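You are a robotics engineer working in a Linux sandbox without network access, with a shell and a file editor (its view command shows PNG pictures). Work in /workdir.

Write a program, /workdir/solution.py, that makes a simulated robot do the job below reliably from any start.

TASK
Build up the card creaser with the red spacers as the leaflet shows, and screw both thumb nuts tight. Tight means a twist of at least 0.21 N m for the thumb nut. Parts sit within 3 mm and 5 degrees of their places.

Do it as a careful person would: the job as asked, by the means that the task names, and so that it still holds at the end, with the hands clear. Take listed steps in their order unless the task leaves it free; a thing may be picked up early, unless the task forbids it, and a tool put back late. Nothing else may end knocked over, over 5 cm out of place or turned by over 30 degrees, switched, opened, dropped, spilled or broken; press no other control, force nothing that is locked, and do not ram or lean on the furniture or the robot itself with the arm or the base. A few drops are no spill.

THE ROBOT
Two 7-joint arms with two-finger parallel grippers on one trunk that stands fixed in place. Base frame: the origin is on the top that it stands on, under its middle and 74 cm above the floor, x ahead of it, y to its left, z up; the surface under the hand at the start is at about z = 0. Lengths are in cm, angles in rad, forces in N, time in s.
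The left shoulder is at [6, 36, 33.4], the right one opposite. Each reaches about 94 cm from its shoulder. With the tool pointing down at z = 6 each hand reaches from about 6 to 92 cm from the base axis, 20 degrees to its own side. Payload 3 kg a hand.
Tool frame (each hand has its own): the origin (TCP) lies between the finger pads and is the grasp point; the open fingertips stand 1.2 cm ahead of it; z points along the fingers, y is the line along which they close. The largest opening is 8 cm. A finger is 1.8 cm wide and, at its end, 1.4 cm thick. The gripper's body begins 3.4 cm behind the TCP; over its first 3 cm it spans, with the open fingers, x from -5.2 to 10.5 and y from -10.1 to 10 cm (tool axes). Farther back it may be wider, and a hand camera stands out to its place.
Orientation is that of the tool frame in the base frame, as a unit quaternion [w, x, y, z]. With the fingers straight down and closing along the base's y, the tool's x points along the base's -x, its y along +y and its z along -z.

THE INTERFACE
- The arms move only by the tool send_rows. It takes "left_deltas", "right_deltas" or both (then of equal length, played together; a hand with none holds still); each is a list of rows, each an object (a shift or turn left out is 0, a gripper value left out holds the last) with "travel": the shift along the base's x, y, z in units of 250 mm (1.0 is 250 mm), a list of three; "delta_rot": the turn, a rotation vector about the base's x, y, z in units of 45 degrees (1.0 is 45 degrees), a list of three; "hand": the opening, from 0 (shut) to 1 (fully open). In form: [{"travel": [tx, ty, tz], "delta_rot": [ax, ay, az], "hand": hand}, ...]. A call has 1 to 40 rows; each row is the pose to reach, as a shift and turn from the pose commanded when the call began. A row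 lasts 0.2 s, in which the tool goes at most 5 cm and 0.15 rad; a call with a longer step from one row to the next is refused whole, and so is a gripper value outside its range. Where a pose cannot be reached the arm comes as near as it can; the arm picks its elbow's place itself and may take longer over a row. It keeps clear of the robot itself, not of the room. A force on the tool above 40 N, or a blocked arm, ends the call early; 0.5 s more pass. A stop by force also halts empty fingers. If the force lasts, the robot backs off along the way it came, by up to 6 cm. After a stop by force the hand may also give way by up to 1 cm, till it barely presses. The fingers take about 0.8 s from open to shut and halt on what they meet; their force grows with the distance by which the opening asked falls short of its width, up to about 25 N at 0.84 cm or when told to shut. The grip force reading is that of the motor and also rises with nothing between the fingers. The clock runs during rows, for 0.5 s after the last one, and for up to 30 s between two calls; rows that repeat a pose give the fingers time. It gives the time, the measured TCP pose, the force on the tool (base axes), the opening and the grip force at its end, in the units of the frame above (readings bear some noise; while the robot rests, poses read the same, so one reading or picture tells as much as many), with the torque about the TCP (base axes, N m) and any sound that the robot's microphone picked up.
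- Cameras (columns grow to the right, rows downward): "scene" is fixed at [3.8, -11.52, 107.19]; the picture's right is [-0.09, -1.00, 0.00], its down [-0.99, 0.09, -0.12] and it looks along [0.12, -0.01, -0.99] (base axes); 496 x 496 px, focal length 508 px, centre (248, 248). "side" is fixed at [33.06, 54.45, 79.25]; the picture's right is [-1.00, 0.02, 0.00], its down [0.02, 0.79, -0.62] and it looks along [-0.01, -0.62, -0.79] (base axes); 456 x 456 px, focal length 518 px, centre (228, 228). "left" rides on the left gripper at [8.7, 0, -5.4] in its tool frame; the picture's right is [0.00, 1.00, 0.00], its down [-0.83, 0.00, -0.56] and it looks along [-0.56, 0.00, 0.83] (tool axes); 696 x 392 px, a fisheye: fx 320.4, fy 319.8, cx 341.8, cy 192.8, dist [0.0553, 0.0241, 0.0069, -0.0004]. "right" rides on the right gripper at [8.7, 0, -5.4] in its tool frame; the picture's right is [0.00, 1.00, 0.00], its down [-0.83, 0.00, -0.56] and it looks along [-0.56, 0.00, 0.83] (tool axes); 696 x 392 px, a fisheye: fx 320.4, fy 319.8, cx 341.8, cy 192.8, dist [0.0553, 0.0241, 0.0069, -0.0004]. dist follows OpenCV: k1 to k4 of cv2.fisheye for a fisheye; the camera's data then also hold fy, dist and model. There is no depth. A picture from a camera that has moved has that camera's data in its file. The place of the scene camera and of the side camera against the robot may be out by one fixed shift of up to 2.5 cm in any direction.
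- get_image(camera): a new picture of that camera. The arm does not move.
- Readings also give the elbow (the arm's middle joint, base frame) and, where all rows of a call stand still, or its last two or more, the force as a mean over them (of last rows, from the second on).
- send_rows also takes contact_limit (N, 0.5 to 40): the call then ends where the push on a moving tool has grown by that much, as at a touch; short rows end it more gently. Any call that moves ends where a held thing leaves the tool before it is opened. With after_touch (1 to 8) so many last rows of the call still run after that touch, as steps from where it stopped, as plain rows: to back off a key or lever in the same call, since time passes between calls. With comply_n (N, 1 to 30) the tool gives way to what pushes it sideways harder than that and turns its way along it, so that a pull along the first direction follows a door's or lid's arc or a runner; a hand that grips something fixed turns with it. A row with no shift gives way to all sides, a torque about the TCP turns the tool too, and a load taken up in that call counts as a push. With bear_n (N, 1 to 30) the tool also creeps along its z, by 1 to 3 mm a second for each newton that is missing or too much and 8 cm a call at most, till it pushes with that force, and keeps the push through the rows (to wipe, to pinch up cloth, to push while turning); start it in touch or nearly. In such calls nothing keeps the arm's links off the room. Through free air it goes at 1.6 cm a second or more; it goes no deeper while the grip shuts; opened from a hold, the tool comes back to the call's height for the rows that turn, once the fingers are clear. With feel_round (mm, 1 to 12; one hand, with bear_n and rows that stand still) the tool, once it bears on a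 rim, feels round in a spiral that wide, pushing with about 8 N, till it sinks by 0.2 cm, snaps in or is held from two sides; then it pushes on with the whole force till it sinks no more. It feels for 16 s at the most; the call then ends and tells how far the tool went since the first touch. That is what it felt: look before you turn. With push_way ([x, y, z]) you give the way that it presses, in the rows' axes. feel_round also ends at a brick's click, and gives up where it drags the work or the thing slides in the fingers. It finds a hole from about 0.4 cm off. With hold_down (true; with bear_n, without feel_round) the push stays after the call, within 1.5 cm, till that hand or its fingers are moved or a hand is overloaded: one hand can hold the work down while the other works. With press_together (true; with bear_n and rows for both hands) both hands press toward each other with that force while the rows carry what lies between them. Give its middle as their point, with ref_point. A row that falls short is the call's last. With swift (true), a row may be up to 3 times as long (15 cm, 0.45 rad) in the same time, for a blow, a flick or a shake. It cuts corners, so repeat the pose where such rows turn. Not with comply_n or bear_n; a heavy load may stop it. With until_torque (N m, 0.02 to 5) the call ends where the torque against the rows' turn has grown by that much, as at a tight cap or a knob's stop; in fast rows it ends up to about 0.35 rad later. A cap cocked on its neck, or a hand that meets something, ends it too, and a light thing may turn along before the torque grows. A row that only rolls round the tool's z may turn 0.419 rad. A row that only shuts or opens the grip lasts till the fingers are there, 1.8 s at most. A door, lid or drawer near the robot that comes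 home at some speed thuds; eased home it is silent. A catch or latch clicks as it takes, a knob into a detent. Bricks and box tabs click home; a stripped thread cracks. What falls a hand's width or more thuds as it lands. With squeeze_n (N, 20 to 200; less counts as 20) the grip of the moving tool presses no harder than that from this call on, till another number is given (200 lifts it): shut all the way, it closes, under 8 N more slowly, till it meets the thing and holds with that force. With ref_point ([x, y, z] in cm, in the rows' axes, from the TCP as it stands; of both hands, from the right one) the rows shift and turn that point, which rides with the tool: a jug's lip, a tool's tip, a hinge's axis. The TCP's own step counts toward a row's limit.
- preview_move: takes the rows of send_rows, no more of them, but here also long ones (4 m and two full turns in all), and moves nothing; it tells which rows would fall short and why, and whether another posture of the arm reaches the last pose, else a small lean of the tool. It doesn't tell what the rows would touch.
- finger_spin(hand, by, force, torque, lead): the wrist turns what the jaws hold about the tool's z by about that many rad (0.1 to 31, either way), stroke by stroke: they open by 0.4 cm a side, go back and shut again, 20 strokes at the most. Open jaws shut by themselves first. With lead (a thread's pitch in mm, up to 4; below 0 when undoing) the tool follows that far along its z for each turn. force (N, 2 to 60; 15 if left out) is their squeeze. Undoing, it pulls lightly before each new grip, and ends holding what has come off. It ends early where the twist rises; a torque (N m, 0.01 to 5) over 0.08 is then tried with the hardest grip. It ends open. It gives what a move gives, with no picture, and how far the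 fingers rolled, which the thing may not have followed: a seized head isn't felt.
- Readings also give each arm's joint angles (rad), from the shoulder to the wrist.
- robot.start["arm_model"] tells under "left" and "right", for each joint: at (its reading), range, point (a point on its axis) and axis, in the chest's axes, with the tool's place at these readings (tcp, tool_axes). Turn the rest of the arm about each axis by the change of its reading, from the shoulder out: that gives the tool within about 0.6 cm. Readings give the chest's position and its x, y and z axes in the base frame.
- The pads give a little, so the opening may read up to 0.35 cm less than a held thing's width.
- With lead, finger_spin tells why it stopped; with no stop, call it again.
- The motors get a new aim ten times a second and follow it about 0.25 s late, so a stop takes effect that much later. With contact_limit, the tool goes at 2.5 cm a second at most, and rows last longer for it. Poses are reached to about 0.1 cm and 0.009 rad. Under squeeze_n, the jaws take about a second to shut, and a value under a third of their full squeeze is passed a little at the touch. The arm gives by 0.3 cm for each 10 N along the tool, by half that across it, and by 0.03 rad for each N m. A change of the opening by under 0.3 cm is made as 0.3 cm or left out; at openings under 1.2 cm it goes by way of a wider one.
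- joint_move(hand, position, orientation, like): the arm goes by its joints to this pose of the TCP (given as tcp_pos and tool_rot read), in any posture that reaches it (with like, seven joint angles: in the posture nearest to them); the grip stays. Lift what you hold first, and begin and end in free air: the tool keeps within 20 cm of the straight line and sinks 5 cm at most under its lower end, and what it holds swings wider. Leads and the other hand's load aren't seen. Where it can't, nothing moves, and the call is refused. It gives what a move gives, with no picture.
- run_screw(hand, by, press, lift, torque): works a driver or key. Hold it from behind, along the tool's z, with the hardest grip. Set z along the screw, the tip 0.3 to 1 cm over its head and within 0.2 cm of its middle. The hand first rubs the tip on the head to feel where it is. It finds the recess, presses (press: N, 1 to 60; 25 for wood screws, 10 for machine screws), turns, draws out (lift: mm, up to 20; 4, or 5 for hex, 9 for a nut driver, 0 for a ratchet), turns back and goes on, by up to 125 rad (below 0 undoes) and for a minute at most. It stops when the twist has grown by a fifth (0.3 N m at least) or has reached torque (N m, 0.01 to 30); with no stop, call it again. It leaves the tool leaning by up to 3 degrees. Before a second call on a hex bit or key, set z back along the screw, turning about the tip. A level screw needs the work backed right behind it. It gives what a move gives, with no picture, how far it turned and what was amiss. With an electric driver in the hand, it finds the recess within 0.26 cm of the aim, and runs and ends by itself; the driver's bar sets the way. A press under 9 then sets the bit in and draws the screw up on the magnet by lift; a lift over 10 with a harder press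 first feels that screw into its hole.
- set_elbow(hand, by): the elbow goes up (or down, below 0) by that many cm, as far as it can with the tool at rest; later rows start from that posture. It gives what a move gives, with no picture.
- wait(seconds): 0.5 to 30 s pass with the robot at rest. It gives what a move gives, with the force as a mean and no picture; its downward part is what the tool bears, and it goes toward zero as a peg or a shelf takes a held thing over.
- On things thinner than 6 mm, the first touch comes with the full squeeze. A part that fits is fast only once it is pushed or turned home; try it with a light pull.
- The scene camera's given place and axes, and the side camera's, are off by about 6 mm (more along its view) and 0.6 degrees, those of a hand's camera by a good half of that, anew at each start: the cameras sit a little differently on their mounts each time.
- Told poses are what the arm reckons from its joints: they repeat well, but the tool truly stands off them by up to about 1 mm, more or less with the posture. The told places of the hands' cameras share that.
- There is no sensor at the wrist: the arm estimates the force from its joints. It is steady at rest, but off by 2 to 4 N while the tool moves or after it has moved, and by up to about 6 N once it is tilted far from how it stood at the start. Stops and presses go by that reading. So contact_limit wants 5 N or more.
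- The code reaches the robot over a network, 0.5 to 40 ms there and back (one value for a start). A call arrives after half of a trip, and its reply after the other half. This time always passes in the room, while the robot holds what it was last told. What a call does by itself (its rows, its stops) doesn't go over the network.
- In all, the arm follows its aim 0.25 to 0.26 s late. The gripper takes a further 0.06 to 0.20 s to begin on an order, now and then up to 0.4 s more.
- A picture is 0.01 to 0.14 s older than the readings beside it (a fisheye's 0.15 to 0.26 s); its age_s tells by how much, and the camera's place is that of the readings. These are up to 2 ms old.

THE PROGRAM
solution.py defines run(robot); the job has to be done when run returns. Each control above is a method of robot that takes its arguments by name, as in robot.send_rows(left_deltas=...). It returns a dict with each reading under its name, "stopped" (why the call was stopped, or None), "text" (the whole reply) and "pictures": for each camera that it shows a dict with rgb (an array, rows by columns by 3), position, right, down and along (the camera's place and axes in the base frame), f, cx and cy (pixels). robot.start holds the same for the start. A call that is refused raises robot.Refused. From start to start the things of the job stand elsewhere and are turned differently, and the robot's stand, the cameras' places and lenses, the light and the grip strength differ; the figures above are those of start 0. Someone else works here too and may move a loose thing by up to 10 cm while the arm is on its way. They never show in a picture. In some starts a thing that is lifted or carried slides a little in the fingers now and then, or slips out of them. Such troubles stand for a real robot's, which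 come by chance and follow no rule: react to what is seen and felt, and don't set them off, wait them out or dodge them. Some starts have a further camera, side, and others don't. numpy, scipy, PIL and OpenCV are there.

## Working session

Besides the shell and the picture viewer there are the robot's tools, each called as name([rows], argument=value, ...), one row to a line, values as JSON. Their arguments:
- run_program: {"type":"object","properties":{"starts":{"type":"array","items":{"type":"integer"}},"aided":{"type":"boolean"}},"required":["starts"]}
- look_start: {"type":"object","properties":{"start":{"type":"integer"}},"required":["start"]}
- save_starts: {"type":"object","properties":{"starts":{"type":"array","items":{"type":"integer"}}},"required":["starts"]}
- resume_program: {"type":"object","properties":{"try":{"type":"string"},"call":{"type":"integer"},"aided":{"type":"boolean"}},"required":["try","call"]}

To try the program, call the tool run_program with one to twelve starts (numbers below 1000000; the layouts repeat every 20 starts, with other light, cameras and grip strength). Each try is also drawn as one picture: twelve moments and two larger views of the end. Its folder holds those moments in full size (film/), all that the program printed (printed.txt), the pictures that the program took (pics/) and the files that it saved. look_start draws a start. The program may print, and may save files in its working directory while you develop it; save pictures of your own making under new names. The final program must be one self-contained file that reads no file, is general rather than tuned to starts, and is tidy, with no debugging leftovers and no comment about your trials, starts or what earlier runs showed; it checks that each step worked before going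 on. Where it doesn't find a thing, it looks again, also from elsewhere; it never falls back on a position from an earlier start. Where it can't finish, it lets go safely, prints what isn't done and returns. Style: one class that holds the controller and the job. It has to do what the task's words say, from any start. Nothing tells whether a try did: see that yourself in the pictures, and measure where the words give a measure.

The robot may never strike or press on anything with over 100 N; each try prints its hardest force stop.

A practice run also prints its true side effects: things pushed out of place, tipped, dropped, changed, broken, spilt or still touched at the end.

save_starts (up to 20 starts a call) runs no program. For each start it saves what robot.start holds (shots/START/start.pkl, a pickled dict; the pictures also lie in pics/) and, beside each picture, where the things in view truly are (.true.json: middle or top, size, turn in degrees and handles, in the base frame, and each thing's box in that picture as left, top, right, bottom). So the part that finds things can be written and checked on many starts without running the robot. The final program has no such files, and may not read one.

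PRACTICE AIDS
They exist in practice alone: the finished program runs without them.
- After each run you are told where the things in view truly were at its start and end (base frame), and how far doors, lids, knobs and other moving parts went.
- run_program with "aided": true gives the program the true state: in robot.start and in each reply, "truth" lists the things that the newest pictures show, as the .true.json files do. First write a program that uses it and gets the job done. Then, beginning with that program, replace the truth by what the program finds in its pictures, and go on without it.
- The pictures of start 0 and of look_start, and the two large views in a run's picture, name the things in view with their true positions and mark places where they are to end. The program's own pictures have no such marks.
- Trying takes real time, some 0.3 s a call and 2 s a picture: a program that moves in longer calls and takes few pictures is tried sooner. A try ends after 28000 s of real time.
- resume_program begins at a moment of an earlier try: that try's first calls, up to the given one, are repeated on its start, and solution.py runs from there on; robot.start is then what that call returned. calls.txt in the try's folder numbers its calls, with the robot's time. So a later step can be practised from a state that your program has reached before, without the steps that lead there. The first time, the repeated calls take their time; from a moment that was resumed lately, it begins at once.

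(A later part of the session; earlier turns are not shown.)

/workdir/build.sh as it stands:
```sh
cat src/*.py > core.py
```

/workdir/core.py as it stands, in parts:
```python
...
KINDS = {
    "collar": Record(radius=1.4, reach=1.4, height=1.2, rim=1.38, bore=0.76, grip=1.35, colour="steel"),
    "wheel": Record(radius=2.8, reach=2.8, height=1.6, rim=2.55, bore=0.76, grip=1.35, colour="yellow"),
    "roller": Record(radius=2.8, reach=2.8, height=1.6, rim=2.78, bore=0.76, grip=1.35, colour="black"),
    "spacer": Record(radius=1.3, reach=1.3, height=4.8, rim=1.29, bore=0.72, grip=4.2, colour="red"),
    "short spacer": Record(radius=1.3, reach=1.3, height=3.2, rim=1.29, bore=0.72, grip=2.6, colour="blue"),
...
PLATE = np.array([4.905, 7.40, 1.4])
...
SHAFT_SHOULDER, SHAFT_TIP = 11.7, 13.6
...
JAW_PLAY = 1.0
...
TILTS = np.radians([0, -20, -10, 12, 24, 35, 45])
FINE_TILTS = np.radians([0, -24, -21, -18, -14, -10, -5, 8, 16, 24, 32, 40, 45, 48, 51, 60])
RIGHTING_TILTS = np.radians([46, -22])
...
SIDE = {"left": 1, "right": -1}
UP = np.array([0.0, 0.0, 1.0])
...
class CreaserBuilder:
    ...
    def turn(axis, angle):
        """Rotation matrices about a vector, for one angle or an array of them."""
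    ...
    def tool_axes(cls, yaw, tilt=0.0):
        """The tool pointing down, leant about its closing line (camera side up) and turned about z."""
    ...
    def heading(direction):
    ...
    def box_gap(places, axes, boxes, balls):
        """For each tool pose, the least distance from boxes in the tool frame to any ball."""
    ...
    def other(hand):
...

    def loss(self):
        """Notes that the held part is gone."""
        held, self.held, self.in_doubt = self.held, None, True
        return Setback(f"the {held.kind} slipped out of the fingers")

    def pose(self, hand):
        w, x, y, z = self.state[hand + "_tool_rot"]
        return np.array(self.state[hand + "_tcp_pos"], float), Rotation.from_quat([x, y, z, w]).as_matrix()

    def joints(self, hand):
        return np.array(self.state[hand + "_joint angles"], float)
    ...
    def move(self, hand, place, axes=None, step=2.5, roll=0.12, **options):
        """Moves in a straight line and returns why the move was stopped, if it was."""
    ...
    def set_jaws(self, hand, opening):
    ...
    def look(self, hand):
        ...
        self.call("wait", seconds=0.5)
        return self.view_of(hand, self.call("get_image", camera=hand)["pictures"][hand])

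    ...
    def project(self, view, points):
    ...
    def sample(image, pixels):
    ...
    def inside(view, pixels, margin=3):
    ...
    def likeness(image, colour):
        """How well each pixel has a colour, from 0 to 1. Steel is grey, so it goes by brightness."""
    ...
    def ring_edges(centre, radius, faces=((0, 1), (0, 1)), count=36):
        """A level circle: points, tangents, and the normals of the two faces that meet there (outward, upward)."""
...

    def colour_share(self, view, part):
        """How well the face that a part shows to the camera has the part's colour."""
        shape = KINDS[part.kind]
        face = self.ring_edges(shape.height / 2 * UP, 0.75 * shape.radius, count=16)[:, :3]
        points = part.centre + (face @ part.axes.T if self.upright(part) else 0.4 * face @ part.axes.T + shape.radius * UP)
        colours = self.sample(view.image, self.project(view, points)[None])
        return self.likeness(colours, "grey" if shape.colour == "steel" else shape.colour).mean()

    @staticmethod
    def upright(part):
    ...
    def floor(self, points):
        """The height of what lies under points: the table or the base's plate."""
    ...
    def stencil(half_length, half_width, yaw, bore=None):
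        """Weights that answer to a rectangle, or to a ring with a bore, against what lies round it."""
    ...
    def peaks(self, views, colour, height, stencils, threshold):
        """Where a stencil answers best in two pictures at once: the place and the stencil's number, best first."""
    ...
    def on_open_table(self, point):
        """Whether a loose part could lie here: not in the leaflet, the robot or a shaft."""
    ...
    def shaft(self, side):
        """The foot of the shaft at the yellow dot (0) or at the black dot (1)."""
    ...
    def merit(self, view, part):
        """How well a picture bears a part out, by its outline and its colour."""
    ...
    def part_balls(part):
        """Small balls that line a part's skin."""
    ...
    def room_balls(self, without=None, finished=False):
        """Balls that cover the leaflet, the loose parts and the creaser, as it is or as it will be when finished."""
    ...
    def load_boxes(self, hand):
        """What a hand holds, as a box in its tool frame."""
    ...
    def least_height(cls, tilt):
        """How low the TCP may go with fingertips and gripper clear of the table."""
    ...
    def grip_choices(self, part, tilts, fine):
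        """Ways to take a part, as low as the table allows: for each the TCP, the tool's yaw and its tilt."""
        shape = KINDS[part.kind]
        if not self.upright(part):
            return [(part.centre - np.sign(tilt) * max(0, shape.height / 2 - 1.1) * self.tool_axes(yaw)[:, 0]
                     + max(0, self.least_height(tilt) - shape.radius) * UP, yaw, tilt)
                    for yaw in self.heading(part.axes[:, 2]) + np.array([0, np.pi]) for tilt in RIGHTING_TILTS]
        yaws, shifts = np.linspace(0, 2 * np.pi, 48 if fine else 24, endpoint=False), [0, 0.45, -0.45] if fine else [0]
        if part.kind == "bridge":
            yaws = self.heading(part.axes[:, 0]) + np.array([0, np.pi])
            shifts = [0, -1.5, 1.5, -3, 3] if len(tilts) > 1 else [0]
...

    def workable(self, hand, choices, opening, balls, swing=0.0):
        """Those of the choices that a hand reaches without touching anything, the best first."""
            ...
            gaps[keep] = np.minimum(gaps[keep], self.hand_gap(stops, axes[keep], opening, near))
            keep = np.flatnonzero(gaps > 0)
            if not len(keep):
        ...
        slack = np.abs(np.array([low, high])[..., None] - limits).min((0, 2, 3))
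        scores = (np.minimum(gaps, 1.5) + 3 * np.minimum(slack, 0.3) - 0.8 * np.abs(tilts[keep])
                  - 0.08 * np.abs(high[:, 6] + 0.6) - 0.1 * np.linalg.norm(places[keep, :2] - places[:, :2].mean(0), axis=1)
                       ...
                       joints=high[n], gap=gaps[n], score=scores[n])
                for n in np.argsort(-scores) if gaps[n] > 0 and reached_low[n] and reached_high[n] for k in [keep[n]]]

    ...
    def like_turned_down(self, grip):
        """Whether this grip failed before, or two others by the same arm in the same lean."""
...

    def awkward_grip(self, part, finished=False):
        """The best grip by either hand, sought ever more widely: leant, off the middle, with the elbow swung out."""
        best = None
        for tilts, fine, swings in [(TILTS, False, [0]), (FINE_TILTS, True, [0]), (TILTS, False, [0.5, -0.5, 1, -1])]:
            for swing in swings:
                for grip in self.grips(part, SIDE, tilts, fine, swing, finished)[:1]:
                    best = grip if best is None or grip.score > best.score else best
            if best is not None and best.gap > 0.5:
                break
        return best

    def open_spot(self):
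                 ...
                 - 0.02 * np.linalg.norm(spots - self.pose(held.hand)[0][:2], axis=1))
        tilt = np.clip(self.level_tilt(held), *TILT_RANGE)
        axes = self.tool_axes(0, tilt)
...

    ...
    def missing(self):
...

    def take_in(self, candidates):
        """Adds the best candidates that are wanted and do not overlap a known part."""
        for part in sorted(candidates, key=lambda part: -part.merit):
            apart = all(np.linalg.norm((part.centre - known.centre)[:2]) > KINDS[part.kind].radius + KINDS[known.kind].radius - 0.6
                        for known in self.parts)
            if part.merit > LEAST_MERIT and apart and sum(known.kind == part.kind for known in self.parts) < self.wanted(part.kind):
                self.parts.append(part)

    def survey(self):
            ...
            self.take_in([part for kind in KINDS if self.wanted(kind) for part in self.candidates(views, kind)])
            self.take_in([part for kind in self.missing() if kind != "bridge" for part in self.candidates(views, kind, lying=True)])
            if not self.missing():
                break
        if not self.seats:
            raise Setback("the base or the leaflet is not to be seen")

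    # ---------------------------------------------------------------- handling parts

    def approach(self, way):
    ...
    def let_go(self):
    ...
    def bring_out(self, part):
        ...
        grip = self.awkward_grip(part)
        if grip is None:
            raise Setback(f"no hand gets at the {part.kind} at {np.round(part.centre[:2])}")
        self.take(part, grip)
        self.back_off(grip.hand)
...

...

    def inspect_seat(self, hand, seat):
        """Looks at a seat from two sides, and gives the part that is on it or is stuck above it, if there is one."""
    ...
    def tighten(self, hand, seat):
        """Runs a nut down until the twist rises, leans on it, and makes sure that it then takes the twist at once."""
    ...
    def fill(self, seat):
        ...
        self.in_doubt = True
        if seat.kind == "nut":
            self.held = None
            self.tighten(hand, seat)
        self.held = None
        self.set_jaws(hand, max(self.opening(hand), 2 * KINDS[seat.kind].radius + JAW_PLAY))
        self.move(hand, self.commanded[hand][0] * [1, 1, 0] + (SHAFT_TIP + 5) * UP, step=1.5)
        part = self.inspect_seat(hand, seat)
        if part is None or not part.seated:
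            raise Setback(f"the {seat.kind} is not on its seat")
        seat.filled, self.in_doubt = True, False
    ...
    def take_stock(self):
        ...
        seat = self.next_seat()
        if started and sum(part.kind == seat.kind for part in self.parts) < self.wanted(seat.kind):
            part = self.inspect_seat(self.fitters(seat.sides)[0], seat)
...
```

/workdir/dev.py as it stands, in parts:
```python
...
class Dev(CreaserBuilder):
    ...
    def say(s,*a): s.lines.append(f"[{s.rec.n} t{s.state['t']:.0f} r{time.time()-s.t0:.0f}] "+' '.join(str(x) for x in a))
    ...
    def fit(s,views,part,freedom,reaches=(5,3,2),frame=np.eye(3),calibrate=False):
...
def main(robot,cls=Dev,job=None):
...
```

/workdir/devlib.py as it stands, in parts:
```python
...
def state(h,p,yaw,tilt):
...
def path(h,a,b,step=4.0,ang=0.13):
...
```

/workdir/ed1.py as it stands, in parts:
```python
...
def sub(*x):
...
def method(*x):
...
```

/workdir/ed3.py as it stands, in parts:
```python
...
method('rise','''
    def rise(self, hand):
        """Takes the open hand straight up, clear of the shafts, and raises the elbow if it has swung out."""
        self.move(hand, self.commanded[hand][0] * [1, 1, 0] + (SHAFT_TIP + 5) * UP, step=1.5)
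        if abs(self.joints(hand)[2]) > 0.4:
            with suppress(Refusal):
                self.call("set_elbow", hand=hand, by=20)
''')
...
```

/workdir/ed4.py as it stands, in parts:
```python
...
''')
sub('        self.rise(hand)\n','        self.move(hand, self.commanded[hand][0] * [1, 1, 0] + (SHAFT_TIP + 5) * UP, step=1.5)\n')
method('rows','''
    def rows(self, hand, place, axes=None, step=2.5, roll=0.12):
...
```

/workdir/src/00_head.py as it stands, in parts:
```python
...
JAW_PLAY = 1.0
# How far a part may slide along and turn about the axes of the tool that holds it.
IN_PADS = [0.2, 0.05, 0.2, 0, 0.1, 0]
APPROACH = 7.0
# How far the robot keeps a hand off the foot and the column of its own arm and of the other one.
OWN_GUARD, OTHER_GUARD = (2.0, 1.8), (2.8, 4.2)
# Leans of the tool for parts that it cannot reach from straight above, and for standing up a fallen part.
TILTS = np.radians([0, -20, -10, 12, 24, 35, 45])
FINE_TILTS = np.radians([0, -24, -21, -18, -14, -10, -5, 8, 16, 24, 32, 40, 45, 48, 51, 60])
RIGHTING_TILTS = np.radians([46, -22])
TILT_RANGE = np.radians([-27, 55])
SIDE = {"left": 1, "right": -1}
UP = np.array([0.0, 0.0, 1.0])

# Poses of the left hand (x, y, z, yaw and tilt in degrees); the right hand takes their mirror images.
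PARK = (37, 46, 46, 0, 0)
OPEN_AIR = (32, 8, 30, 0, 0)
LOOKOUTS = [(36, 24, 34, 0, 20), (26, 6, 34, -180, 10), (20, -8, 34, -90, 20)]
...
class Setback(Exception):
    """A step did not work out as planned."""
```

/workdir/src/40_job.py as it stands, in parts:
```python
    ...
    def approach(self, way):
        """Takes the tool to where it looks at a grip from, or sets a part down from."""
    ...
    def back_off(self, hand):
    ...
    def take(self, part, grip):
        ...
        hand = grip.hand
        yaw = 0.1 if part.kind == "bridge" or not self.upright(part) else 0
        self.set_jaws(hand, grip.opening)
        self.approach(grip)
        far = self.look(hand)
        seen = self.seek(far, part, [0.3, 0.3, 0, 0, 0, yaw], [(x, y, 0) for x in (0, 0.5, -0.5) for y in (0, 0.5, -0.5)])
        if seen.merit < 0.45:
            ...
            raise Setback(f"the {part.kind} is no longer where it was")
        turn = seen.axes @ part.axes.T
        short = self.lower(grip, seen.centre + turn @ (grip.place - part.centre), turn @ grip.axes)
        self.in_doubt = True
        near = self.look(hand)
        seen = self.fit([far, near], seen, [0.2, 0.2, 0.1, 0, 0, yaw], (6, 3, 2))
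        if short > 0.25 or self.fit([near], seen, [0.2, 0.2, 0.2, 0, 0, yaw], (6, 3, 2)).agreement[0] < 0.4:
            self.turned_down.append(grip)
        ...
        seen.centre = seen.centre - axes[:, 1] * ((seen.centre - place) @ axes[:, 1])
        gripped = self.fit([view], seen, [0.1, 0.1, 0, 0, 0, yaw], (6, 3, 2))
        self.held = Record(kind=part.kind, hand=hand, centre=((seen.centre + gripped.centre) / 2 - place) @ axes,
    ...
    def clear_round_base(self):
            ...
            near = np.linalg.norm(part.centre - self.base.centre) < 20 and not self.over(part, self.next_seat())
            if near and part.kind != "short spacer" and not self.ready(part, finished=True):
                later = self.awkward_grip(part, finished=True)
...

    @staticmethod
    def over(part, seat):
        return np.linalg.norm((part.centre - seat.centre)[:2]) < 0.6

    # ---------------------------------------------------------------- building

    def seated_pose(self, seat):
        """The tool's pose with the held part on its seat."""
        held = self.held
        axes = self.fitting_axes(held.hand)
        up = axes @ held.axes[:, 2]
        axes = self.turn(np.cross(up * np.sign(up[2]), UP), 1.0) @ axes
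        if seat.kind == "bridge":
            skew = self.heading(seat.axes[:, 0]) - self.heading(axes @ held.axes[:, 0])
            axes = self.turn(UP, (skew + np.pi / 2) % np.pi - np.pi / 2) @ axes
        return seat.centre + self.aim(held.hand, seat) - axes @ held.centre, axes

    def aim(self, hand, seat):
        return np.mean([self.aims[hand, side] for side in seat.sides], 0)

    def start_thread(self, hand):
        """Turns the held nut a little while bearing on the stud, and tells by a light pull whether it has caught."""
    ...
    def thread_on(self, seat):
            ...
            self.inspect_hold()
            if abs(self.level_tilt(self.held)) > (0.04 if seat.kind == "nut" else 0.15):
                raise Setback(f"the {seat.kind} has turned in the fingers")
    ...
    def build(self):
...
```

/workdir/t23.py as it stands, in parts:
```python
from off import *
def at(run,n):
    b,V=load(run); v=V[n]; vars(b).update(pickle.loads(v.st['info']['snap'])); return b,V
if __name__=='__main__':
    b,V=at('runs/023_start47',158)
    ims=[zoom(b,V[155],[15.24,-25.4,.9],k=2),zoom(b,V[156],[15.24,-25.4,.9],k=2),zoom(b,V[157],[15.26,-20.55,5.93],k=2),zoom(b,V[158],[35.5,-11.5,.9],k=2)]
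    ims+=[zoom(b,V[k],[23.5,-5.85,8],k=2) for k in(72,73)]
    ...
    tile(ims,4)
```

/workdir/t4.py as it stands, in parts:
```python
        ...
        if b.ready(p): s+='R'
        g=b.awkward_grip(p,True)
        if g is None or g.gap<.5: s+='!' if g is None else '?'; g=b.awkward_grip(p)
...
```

View /workdir/v/a.png

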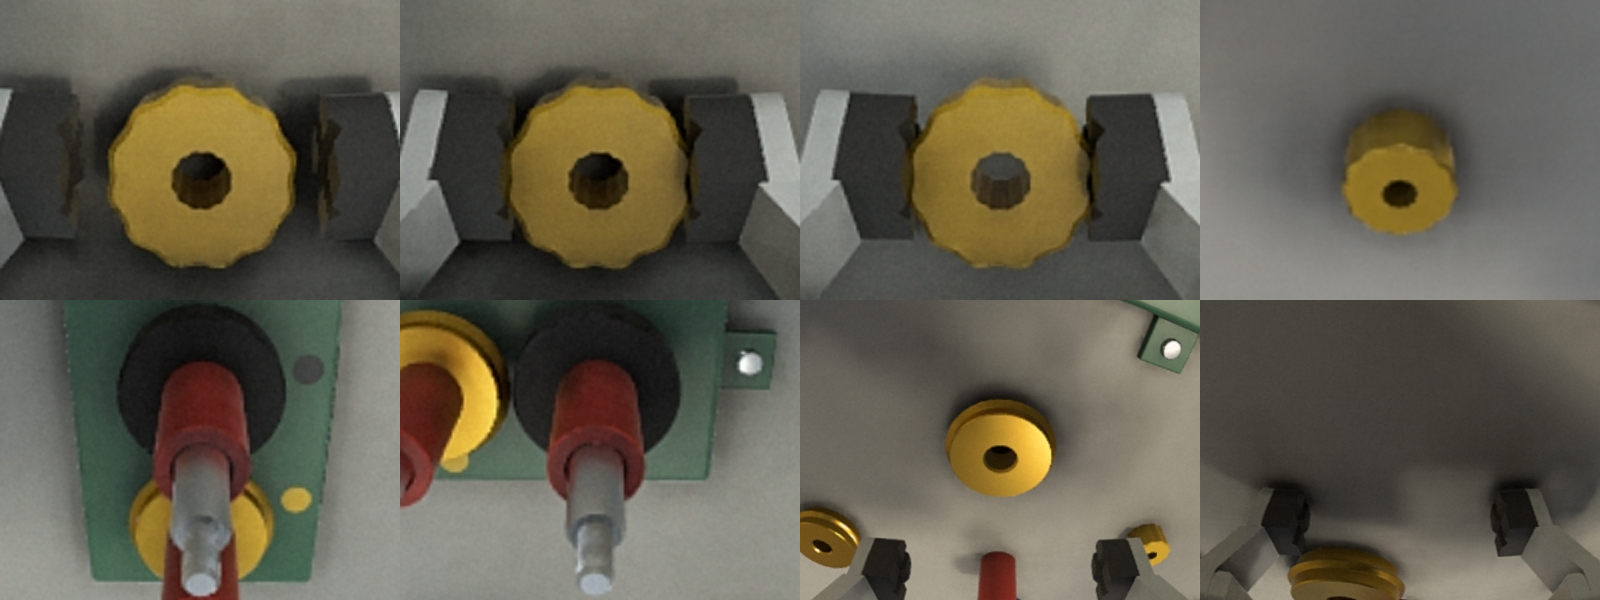

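```bash
cd /workdir; export OMP_NUM_THREADS=1; cat > ed6.py <<'E'
from ed1 import *
method('colour_share','''
    def colour_share(self, view, part):
        """How well a part has its colour in a picture, on its upper face or else at its middle."""
        shape = KINDS[part.kind]
        face = self.ring_edges(np.sign(part.axes[2, 2]) * shape.height / 2 * UP, 0.75 * shape.radius, count=16)[:, :3]
        points = part.centre + np.array([face, face * [0.4, 0.4, 0]]) @ part.axes.T
        colours = self.sample(view.image, self.project(view, points))
        return self.likeness(colours, "grey" if shape.colour == "steel" else shape.colour).mean(1).max()
''')
sub('def workable(self, hand, choices, opening, balls, swing=0.0):','def workable(self, hand, choices, opening, balls, swing=0.0, least_gap=0.0):')
sub('keep = np.flatnonzero(gaps > 0)','keep = np.flatnonzero(gaps > least_gap)')
sub('if gaps[n] > 0 and reached_low[n]','if gaps[n] > least_gap and reached_low[n]')
sub('scores = (np.minimum(gaps, 1.5) + 3','scores = (np.minimum(gaps, 1.5) + 4 * np.minimum(gaps, 0) + 3')
method('grips','''
    def grips(self, part, hands, search=FROM_ABOVE, finished=False):
        """Workable grips on a part, the best first, leaving out any like those that the robot turned down."""
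        balls = self.room_balls(without=part, finished=finished)
        choices = self.grip_choices(part, search.tilts, search.fine)
        opening = 2 * KINDS[part.kind].radius + JAW_PLAY
        grips = [grip for hand in hands for swing in search.swings if choices
                 for grip in self.workable(hand, choices, opening, balls, swing, search.least_gap)]
        return sorted((grip for grip in grips if not self.like_turned_down(grip)), key=lambda grip: -grip.score)
''')
method('awkward_grip','''
    def awkward_grip(self, part, finished=False):
        """The best grip by either hand, sought ever more widely until one leaves ample room."""
        found = []
        for search in WIDER_SEARCHES:
            if not found or (found[0].gap < 0.5 and search.least_gap == 0):
                found = sorted(found + self.grips(part, SIDE, search, finished), key=lambda grip: -grip.score)[:1]
        return found[0] if found else None
''')
sub('''RIGHTING_TILTS = np.radians([46, -22])
''','''RIGHTING_TILTS = np.radians([46, -22])
# Searches for a grip: the leans, whether in fine steps and off the middle, the elbow's swings, the room to spare.
FROM_ABOVE = Record(tilts=[0.0], fine=False, swings=[0], least_gap=0)
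WIDER_SEARCHES = [Record(tilts=TILTS, fine=False, swings=[0], least_gap=0),
                  Record(tilts=FINE_TILTS, fine=True, swings=[0], least_gap=0),
                  Record(tilts=TILTS, fine=False, swings=[0.5, -0.5, 1, -1], least_gap=0),
                  Record(tilts=FINE_TILTS, fine=True, swings=[0, 0.5, -0.5], least_gap=-0.25)]
''')
sub('''        if grip is None:
            raise Setback(f"no hand gets at''','''        if grip is None:
            self.turned_down, self.in_doubt = [], True
            raise Setback(f"no hand gets at''')
method('loss','''
    def loss(self):
        """Notes that the held part is gone, and takes the hand off the shaft if it is over one."""
        kind, hand = self.held.kind, self.held.hand
        self.in_doubt = True
        self.let_go()
        if min(np.linalg.norm((self.pose(hand)[0] - self.shaft(side))[:2]) for side in (0, 1)) < 3.5:
            self.rise(hand)
        return Setback(f"the {kind} slipped out of the fingers")
''')
sub('''    def inspect_seat(''','''    def rise(self, hand):
        """Takes the tool straight up, clear of the shafts."""
        place = self.commanded[hand][0]
        self.move(hand, np.r_[place[:2], max(place[2], SHAFT_TIP + 5)], step=1.5)

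    def inspect_seat(''')
sub('        self.move(hand, self.commanded[hand][0] * [1, 1, 0] + (SHAFT_TIP + 5) * UP, step=1.5)\n','        self.rise(hand)\n')
sub('''        if seat.kind == "nut":
            self.held = None
            self.tighten(hand, seat)
        self.held = None
        self.set_jaws(hand, max(self.opening(hand), 2 * KINDS[seat.kind].radius + JAW_PLAY))
        self.rise(hand)
''','''        try:
            if seat.kind == "nut":
                self.held = None
                self.tighten(hand, seat)
        finally:
            self.held = None
            self.set_jaws(hand, max(self.opening(hand), 2 * KINDS[seat.kind].radius + JAW_PLAY))
            self.rise(hand)
''')
sub('''        if started and sum(''','''        if started and seat is not None and sum(''')
E
python ed6.py; sh build.sh; python t4.py 6 7; cat t22.py | head -30
```

```text
6 14 -3.0 l0l1r0r1 wheel[10, 1]!r/t-21/g0.0/h[-0.1, 0.9] nut[36, -44]r/t24/g4.4/h[-0.3, 0.7] 9s
7 14 -3.0 l0l1r0r1 wheel[8, 23]?r/t-21/g0.1/h[-0.1, 0.9] roller[11, 0]?l/t-21/g0.1/h[-0.1, 0.9] nut[15, -25]r/t45/g1.0/h[-0.6, 0.6] 21s
from off import *
import sys
R={}
for run in sorted(glob.glob('runs/020*')):
    b,V=load2(run); b.lay_out_seats()
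    for k,(v,w) in enumerate(zip(V,V[1:])):
        if not(v.tag==w.tag=='height_on_shaft'): continue
        n=v.st['info']['seat']; b.aims=v.st['info']['aims']; seat=b.seats[n]
        for lab,st in [('true',seat)]+[('false',s) for s in b.seats[n+1:] if set(s.sides)&set(seat.sides) and all((v.hand,x) in b.aims for x in s.sides)][:1]:
            e=st.centre+b.aim(v.hand,st); foot=st.centre[2]-KINDS[st.kind].height/2
            for lift in (0,.4,SHAFT_SHOULDER-foot,SHAFT_TIP-foot):
                if lift<0: continue
                f=b.fit([v,w],Record(kind=st.kind,centre=e+lift*UP,axes=st.axes),[.1,.1,.2,0,0,0],(6,3,2)); m=np.mean([b.merit(x,f) for x in(v,w)]); seated=abs(f.centre[2]-e[2])<.4
                if lab=='true' and lift and seated: continue
                R.setdefault((st.kind,lab,bool(seated)),[]).append(round(float(m),2))
for k in sorted(R): print(k,len(R[k]),sorted(R[k])[:4] if k[1:]==('true',True) else sorted(R[k])[-4:])
```

```bash
cd /workdir; export OMP_NUM_THREADS=1; sed -i "s/runs\/020\*/runs\/023*/; s/height_on_shaft/inspect_seat/" t22.py; python t22.py; cat t2.py
```

```text
('bridge', 'false', False) 29 [0.0, 0.0, 0.01, 0.02]
('bridge', 'false', True) 16 [0.0, 0.0, 0.0, 0.0]
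('bridge', 'true', False) 8 [0.13, 0.14, 0.15, 0.16]
('bridge', 'true', True) 8 [0.67, 0.68, 0.7, 0.72]
('collar', 'false', False) 47 [0.24, 0.24, 0.25, 0.26]
('collar', 'false', True) 17 [0.22, 0.23, 0.23, 0.25]
('collar', 'true', False) 67 [0.38, 0.39, 0.39, 0.41]
('collar', 'true', True) 32 [0.46, 0.53, 0.53, 0.54]
('nut', 'false', False) 11 [0.0, 0.0, 0.1, 0.13]
('nut', 'false', True) 16 [0.0, 0.0, 0.0, 0.11]
('nut', 'true', False) 16 [0.19, 0.2, 0.2, 0.21]
('nut', 'true', True) 16 [0.54, 0.7, 0.71, 0.72]
('roller', 'false', False) 49 [0.05, 0.05, 0.06, 0.08]
('roller', 'false', True) 15 [0.04, 0.05, 0.06, 0.08]
('roller', 'true', False) 32 [0.12, 0.13, 0.14, 0.14]
('roller', 'true', True) 16 [0.51, 0.51, 0.53, 0.54]
('spacer', 'false', False) 38 [0.0, 0.0, 0.03, 0.03]
('spacer', 'false', True) 26 [0.0, 0.0, 0.0, 0.0]
('spacer', 'true', False) 32 [0.05, 0.06, 0.06, 0.09]
('spacer', 'true', True) 16 [0.63, 0.64, 0.65, 0.69]
('wheel', 'false', False) 53 [0.02, 0.03, 0.03, 0.03]
('wheel', 'false', True) 11 [0.01, 0.01, 0.01, 0.02]
('wheel', 'true', False) 32 [0.11, 0.11, 0.13, 0.14]
('wheel', 'true', True) 16 [0.67, 0.69, 0.7, 0.7]
from off import *
import sys
R={k:[[],[]] for k in KINDS}
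for run in SURV:
    b,V=load(run); t=time.time(); b.mounts,b.base=pickle.load(open(run+'/cal.pkl','rb'))
    S=[v for h in SIDE for v in [v for v in V if v.hand==h and v.tag=='survey'][:3]]
    T=truths(V); b.leaflet=b.find_leaflet(S); lt=[t for t in T if 'leaflet' in t['name']]
    print(run[-7:],b.leaflet.foot,np.degrees(b.heading(b.leaflet.axes[:,0])).round(),round(b.leaflet.score,3),[(t['centre'],t['yaw']+90,t['size']) for t in lt],'%.1f'%(time.time()-t),end=' ')
    for k in KINDS:
        C=b.candidates(S,k); tk=[np.array(t['centre']) for t in T if NAME.get(t['name'])==k]
        for c in tk:
            m=[p for p in C if np.linalg.norm(p.centre-c)<1]
            if m: R[k][0].append((m[0].merit,np.linalg.norm(m[0].centre-c)))
            else: print('MISS',k,c,end=' ')
        for p in C:
            if all(np.linalg.norm(p.centre-c)>1 for c in tk):
                o=min(T,key=lambda t:np.linalg.norm(p.centre[:2]-t['centre'][:2])); R[k][1].append((round(p.merit,2),run[-2:],p.centre[:2].round().tolist(),o['name'][-6:] if np.linalg.norm(p.centre[:2]-o['centre'][:2])<3 else ''))
    print('%.1f'%(time.time()-t))
for k,(a,f) in R.items():
    a=np.array(a); print(k,len(a),'merit',np.sort(a[:,0])[:5],'err',np.sort(a[:,1])[-4:],'\n   false',[(float(x[0]),*x[1:]) for x in sorted(f,reverse=True)[:5]])
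```

```bash
cd /workdir; export OMP_NUM_THREADS=1; cat > ed7.py <<'E'
from ed1 import *
sub('''RIGHTING_TILTS = np.radians([46, -22])
''','')
sub('''# Leans of the tool for parts that it cannot reach from straight above, and for standing up a fallen part.''','''# Leans of the tool for parts that it cannot reach from straight above.''')
sub('''TILT_RANGE = np.radians([-27, 55])
''','''# The leans in which the tool sets a part down, and how far a part may lean then and still come to stand.
TILT_RANGE, SAFE_LEAN = np.radians([-27, 55]), np.radians(19)
''')
method('upright','''
    @staticmethod
    def upright(part):
        return abs(part.axes[2, 2]) > 0.995

    @classmethod
    def bearing(cls, part):
        """The heading of the bridge's length, or that in which a round part leans."""
        if part.kind == "bridge":
            return cls.heading(part.axes[:, 0])
        return 0.0 if cls.upright(part) else cls.heading(part.axes[:, 2])
''')
method('candidates','''
    def candidates(self, views, kind, lying=False, propped=False):
        """Parts of a kind that the pictures suggest, each with how well its outline and colour bear it out."""
        shape = KINDS[kind]
        yaws = np.arange(12) * np.pi / 12
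        if lying:
            middle, level, freedom = shape.radius, 1.5 * shape.radius, [0.3, 0.3, 0, 0, 0, 0.2]
            stencils = [self.stencil(shape.height / 2 + 0.15, shape.radius, yaw) for yaw in yaws]
        elif kind == "bridge":
            middle, level, freedom = shape.height / 2, shape.height, [0.3, 0.3, 0, 0, 0, 0.2]
            stencils = [self.stencil(shape.reach, shape.radius, yaw) for yaw in yaws]
        else:
            middle, level, freedom = shape.height / 2, shape.height, [0.3, 0.3, 0, 0, 0, 0]
            stencils = [self.stencil(shape.rim, shape.rim, 0, shape.bore)]
        threshold = (0.12 if shape.colour == "steel" else 0.3) * (0.6 if propped else 1)
        found = []
        for place, number in self.peaks(views, shape.colour, level + 0.6 * propped, stencils, threshold):
            centre = np.r_[place, self.floor(place) + middle]
            if len(found) < 14 and self.on_open_table(centre):
                axes = self.turn(UP, yaws[number]) @ self.turn([0, 1, 0], lying * np.pi / 2)
                guess = Record(kind=kind, centre=centre, axes=axes)
                seeing = [view for view in views if self.inside(view, self.project(view, centre), 8)]
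                fits = [self.fit(seeing, start, ANY_POSE if propped else freedom, (2.5 * shape.radius, 3, 2))
                        for start in (self.propped_poses(guess) if propped else [guess])]
                for part in fits:
                    part.merit = np.mean(sorted([0, 0] + [self.merit(view, part) for view in seeing])[-2:])
                found.append(max(fits, key=lambda part: part.merit))
        return found

    def propped_poses(self, part):
        """How a part might rest that lies on top of another thing, or leans on it from any side."""
        poses = [Record(kind=part.kind, centre=part.centre + 1.5 * UP, axes=part.axes)]
        for angle in np.arange(6) * np.pi / 3:
            leant = Record(kind=part.kind, centre=part.centre * [1, 1, 0],
                           axes=self.turn([np.cos(angle), np.sin(angle), 0], 1.2 / KINDS[part.kind].reach) @ part.axes)
            leant.centre[2] = 0.45 - self.part_balls(leant)[:, 2].min()
            poses.append(leant)
        return poses
''')
sub('''APPROACH = 7.0
''','''ANY_POSE = [0.3, 0.3, 0.3, 0.2, 0.2, 0.2]
APPROACH = 7.0
''')
sub('''# How far a part may slide along and turn about the axes of the tool that holds it.
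''','''# How far a fit may shift and turn a part: about the axes of the tool that holds it, and when it has fallen.
''')
method('level_tilt','''
    @staticmethod
    def level_tilt(axes):
        """The tool's tilt at which a part stands upright, given the part's axes in the tool frame."""
        return np.arctan(-axes[0, 2] / axes[2, 2])

    def righting_choices(self, part, tilts):
        """Ways to take a fallen part after which the tool can stand it up: the TCP, the tool's yaw and its tilt."""
        choices = []
        for yaw, tilt in product(self.bearing(part) + np.array([0, np.pi]), tilts):
            axes = self.tool_axes(yaw, tilt).T @ part.axes
            if not TILT_RANGE[0] - SAFE_LEAN < self.level_tilt(axes) < TILT_RANGE[1] + SAFE_LEAN:
                continue
            if part.kind == "bridge":
                holds = [part.centre + shift * part.axes[:, 0] for shift in (0, -1.5, 1.5, -3, 3)]
            else:
                holds = [part.centre - np.sign(axes[2, 2]) * max(0, KINDS[part.kind].height / 2 - 1.1) * part.axes[:, 2]]
            choices += [(hold + lift * UP, yaw, tilt) for hold in holds for lift in (0.1, 0.35, 0.6, 0.85)
                        if hold[2] + lift > self.least_height(tilt)]
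        return choices
''')
sub('''        shape = KINDS[part.kind]
        if not self.upright(part):
            return [(part.centre - np.sign(tilt) * max(0, shape.height / 2 - 1.1) * self.tool_axes(yaw)[:, 0]
                     + max(0, self.least_height(tilt) - shape.radius) * UP, yaw, tilt)
                    for yaw in self.heading(part.axes[:, 2]) + np.array([0, np.pi]) for tilt in RIGHTING_TILTS]
''','''        if not self.upright(part):
            return self.righting_choices(part, tilts)
        shape = KINDS[part.kind]
''')
sub('yaws = self.heading(part.axes[:, 0]) + np.array([0, np.pi])','yaws = self.bearing(part) + np.array([0, np.pi])')
sub('np.clip(self.level_tilt(held),','np.clip(self.level_tilt(held.axes),')
sub('abs(self.level_tilt(self.held))','abs(self.level_tilt(self.held.axes))')
sub('''            self.take_in([part for kind in self.missing() if kind != "bridge" for part in self.candidates(views, kind, lying=True)])
            if not self.missing():
                break
        if not self.seats:
            raise Setback("the base or the leaflet is not to be seen")
''','''            self.take_in([part for kind in self.missing() if kind != "bridge" for part in self.candidates(views, kind, lying=True)])
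            if not self.missing():
                return
        if not self.seats:
            raise Setback("the base or the leaflet is not to be seen")
        self.take_in([part for kind in self.missing() for lying in {False, kind != "bridge"}
                      for part in self.candidates(views, kind, lying, propped=True)])
''')
sub('''            apart = all(np.linalg.norm((part.centre - known.centre)[:2]) > KINDS[part.kind].radius + KINDS[known.kind].radius - 0.6
                        for known in self.parts)
''','''            apart = not any(self.overlap(part, known) for known in self.parts + [seat for seat in self.seats if seat.filled])
''')
sub('''    def take_in(self''','''    def overlap(self, part, other):
        """Whether two parts would have to take up the same room."""
        balls = self.part_balls(part)[:, :3]
        for local in ((np.vstack([balls, part.centre]) - other.centre) @ other.axes):
            shape = KINDS[other.kind]
            aside = np.hypot(max(0, abs(local[0]) - shape.reach + shape.radius), local[1])
            if aside < shape.radius - 0.2 and abs(local[2]) < shape.height / 2 - 0.1:
                return True
        return np.linalg.norm(part.centre - other.centre) < 0.9

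    def take_in(self''')
sub('''        yaw = 0.1 if part.kind == "bridge" or not self.upright(part) else 0
''','''        loose = 0 if self.upright(part) else 0.1
        turns = [loose, loose, 0.1 if part.kind == "bridge" else loose]
''')
sub('[0.3, 0.3, 0, 0, 0, yaw], [(x','[0.3, 0.3, loose, *turns], [(x')
sub('turn = seen.axes @ part.axes.T\n','turn = self.turn(UP, (self.bearing(seen) - self.bearing(part) + np.pi / 2) % np.pi - np.pi / 2)\n')
sub('[0.2, 0.2, 0.1, 0, 0, yaw]','[0.2, 0.2, 0.1, *turns]')
sub('[0.2, 0.2, 0.2, 0, 0, yaw]','[0.2, 0.2, 0.2, *turns]')
sub('[0.1, 0.1, 0, 0, 0, yaw]','[0.1, 0.1, loose, *turns]')
E
python ed7.py; sh build.sh; grep -n "yaw\]" src/40_job.py
cat > exp5.py <<'E'
from dev import *
import zlib
class Dropper(Dev):
    def __init__(s,robot):
        super().__init__(robot); s.dropped=set(); s.rng=np.random.default_rng(zlib.crc32(robot.start['pictures']['scene']['rgb'].tobytes()))
    def survey(s):
        super().survey(); s.say('  TRUE',[(t['name'][-6:],t['centre'],t.get('tilt')) for t in s.seen.values() if t.get('tilt')])
    def look(s,hand):
        v=super().look(hand); s.rec.tag=inspect.stack()[1].function; v.tag=s.rec.tag; s.rec.log[-1]=(v.tag,*s.rec.log[-1][1:])
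        for t in s.state.get('truth',[]): s.seen[t['name'],tuple(np.round(t['centre']))]=t
        return v
    def take_stock(s): s.seen={}; super().take_stock()
    def thread_on(s,seat):
        k=[x is seat for x in s.seats].index(True); r=s.rng
        if k in s.dropped: return super().thread_on(seat)
        s.dropped.add(k); h=s.held.hand; S=KINDS[seat.kind]
        for _ in range(40):
            others=[p for p in s.parts if p.kind!='short spacer' and np.linalg.norm(p.centre-s.base.centre)<28 and p.centre[0]>16]
            if r.random()<.35 and others:
                o=others[r.integers(len(others))]; a=r.uniform(0,7); P=o.centre[:2]+(KINDS[o.kind].radius+r.uniform(-1,.6)*S.radius)*np.array([np.cos(a),np.sin(a)]); how='on '+o.kind
            else:
                P=s.base.centre[:2]+np.array([PLATE[0]+r.uniform(-.3,.7)*S.radius,r.uniform(-7,7)] if r.random()<.5 else [r.uniform(-2,4.5),r.choice([-1,1])*(PLATE[1]+r.uniform(-.3,.7)*S.radius)]); how='edge'
            z=S.grip+r.uniform(2.5,6); ch=[(np.r_[P,z],y,0.) for y in np.arange(12)*np.pi/6]
            W=[w for w in s.workable(h,ch,2*S.radius+1,s.room_balls()) if w.gap>.4 and s.box_gap(w.place[None],w.axes[None],s.load_boxes(h),s.room_balls())[0]>.1]
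            if W: break
        else: return super().thread_on(seat)
        w=W[0]; s.approach(w); s.move(h,w.place,step=1); s.say('DROP',seat.kind,how,w.place); e=s.loss(); s.back_off(h); raise e
    def tighten(s,hand,seat): raise KeyboardInterrupt
def job(b):
    try: b.build()
    except KeyboardInterrupt: b.say('END')
E
cat > solution.py <<'E'
import sys; sys.path.insert(0,'/workdir')
import dev,exp5
def run(robot): dev.main(robot,exp5.Dropper,exp5.job)
E
python - <<'E'
from t23 import *
b,V=at('runs/023_start47',158); S=[v for v in V[159:165]]; print([v.tag for v in S]); b.parts=[]
for k in('nut',):
  for ly in (0,1):
    t=time.time(); C=b.candidates(S,k,ly,True); print([(p.centre.round(1).tolist(),round(p.merit,2),round(p.axes[2,2],2)) for p in C],time.time()-t)
b.take_in(C+b.candidates(S,'nut')); print(b.parts)
p=b.parts[0]; p.axes=b.turn([1,0,0],.4); p.centre[2]=1.3; print(b.awkward_grip(p)); p.axes=b.turn([1,0,0],np.pi/2); p.centre[2]=1.36; print(b.awkward_grip(p))
E
```

```text
['look_round', 'look_round', 'look_round', 'look_round', 'look_round', 'look_round']
[([35.6, -12.1, 0.9], np.float64(0.69), np.float64(0.65)), ([24.5, 1.7, 1.2], np.float64(0.43), np.float64(0.63)), ([22.7, 2.3, 1.6], np.float64(0.36), np.float64(0.7)), ([26.3, -0.5, 1.5], np.float64(0.46), np.float64(0.62)), ([20.6, -0.2, 2.1], np.float64(0.36), np.float64(0.68)), ([20.6, -2.8, 1.5], np.float64(0.35), np.float64(0.59)), ([21.1, 1.8, 4.2], np.float64(0.38), np.float64(0.99)), ([18.8, 3.7, 0.9], np.float64(0.21), np.float64(0.53)), ([18.9, -3.9, 1.9], np.float64(0.3), np.float64(0.75)), ([24.4, 3.9, 1.4], np.float64(0.36), np.float64(0.47))] 6.31690788269043
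[([35.7, -12.1, 0.9], np.float64(0.95), np.float64(-1.0)), ([24.2, 2.3, 1.0], np.float64(0.44), np.float64(0.51)), ([20.7, -3.0, 4.5], np.float64(0.45), np.float64(0.03)), ([24.2, 5.6, 1.6], np.float64(0.38), np.float64(-0.2)), ([19.0, 3.6, 2.1], np.float64(0.24), np.float64(0.16)), ([20.1, -11.4, 1.5], np.float64(0.21), np.float64(0.24)), ([22.6, 2.4, 11.8], np.float64(0.32), np.float64(-0.73)), ([20.4, 7.8, 1.8], np.float64(0.26), np.float64(-0.61)), ([18.8, -0.2, 2.2], np.float64(0.28), np.float64(0.14))] 6.065942049026489
[namespace(kind='nut', centre=array([ 35.61, -12.06,   0.9 ]), axes=array([[1., 0., 0.],
       [0., 1., 0.],
       [0., 0., 1.]]), agreement=array([0.86, 0.77, 0.75, 0.95, 0.98, 0.96]), merit=np.float64(0.9698498866744284))]
namespace(hand='left', place=array([ 35.61, -12.06,   1.4 ]), axes=array([[-0.,  1.,  0.],
       [ 1.,  0.,  0.],
       [ 0.,  0., -1.]]), yaw=np.float64(-1.5707963267948966), tilt=np.float64(0.0), opening=3.8, joints=array([ 1.02,  0.45,  0.  ,  2.16,  0.  ,  0.53, -0.55]), gap=np.float64(1.2588375568389893), score=np.float64(2.155045325276796))
namespace(hand='right', place=array([ 35.61, -12.06,   1.71]), axes=array([[-0.  , -1.  ,  0.  ],
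       [-0.94,  0.  ,  0.34],
       [-0.34,  0.  , -0.94]]), yaw=np.float64(1.5707963267948966), tilt=np.float64(-0.3490658503988659), opening=3.8, joints=array([ 0.71,  0.09,  0.  ,  2.77,  1.39,  0.27, -2.21]), gap=np.float64(2.5472114562988284), score=np.float64(1.902996867395738))
```

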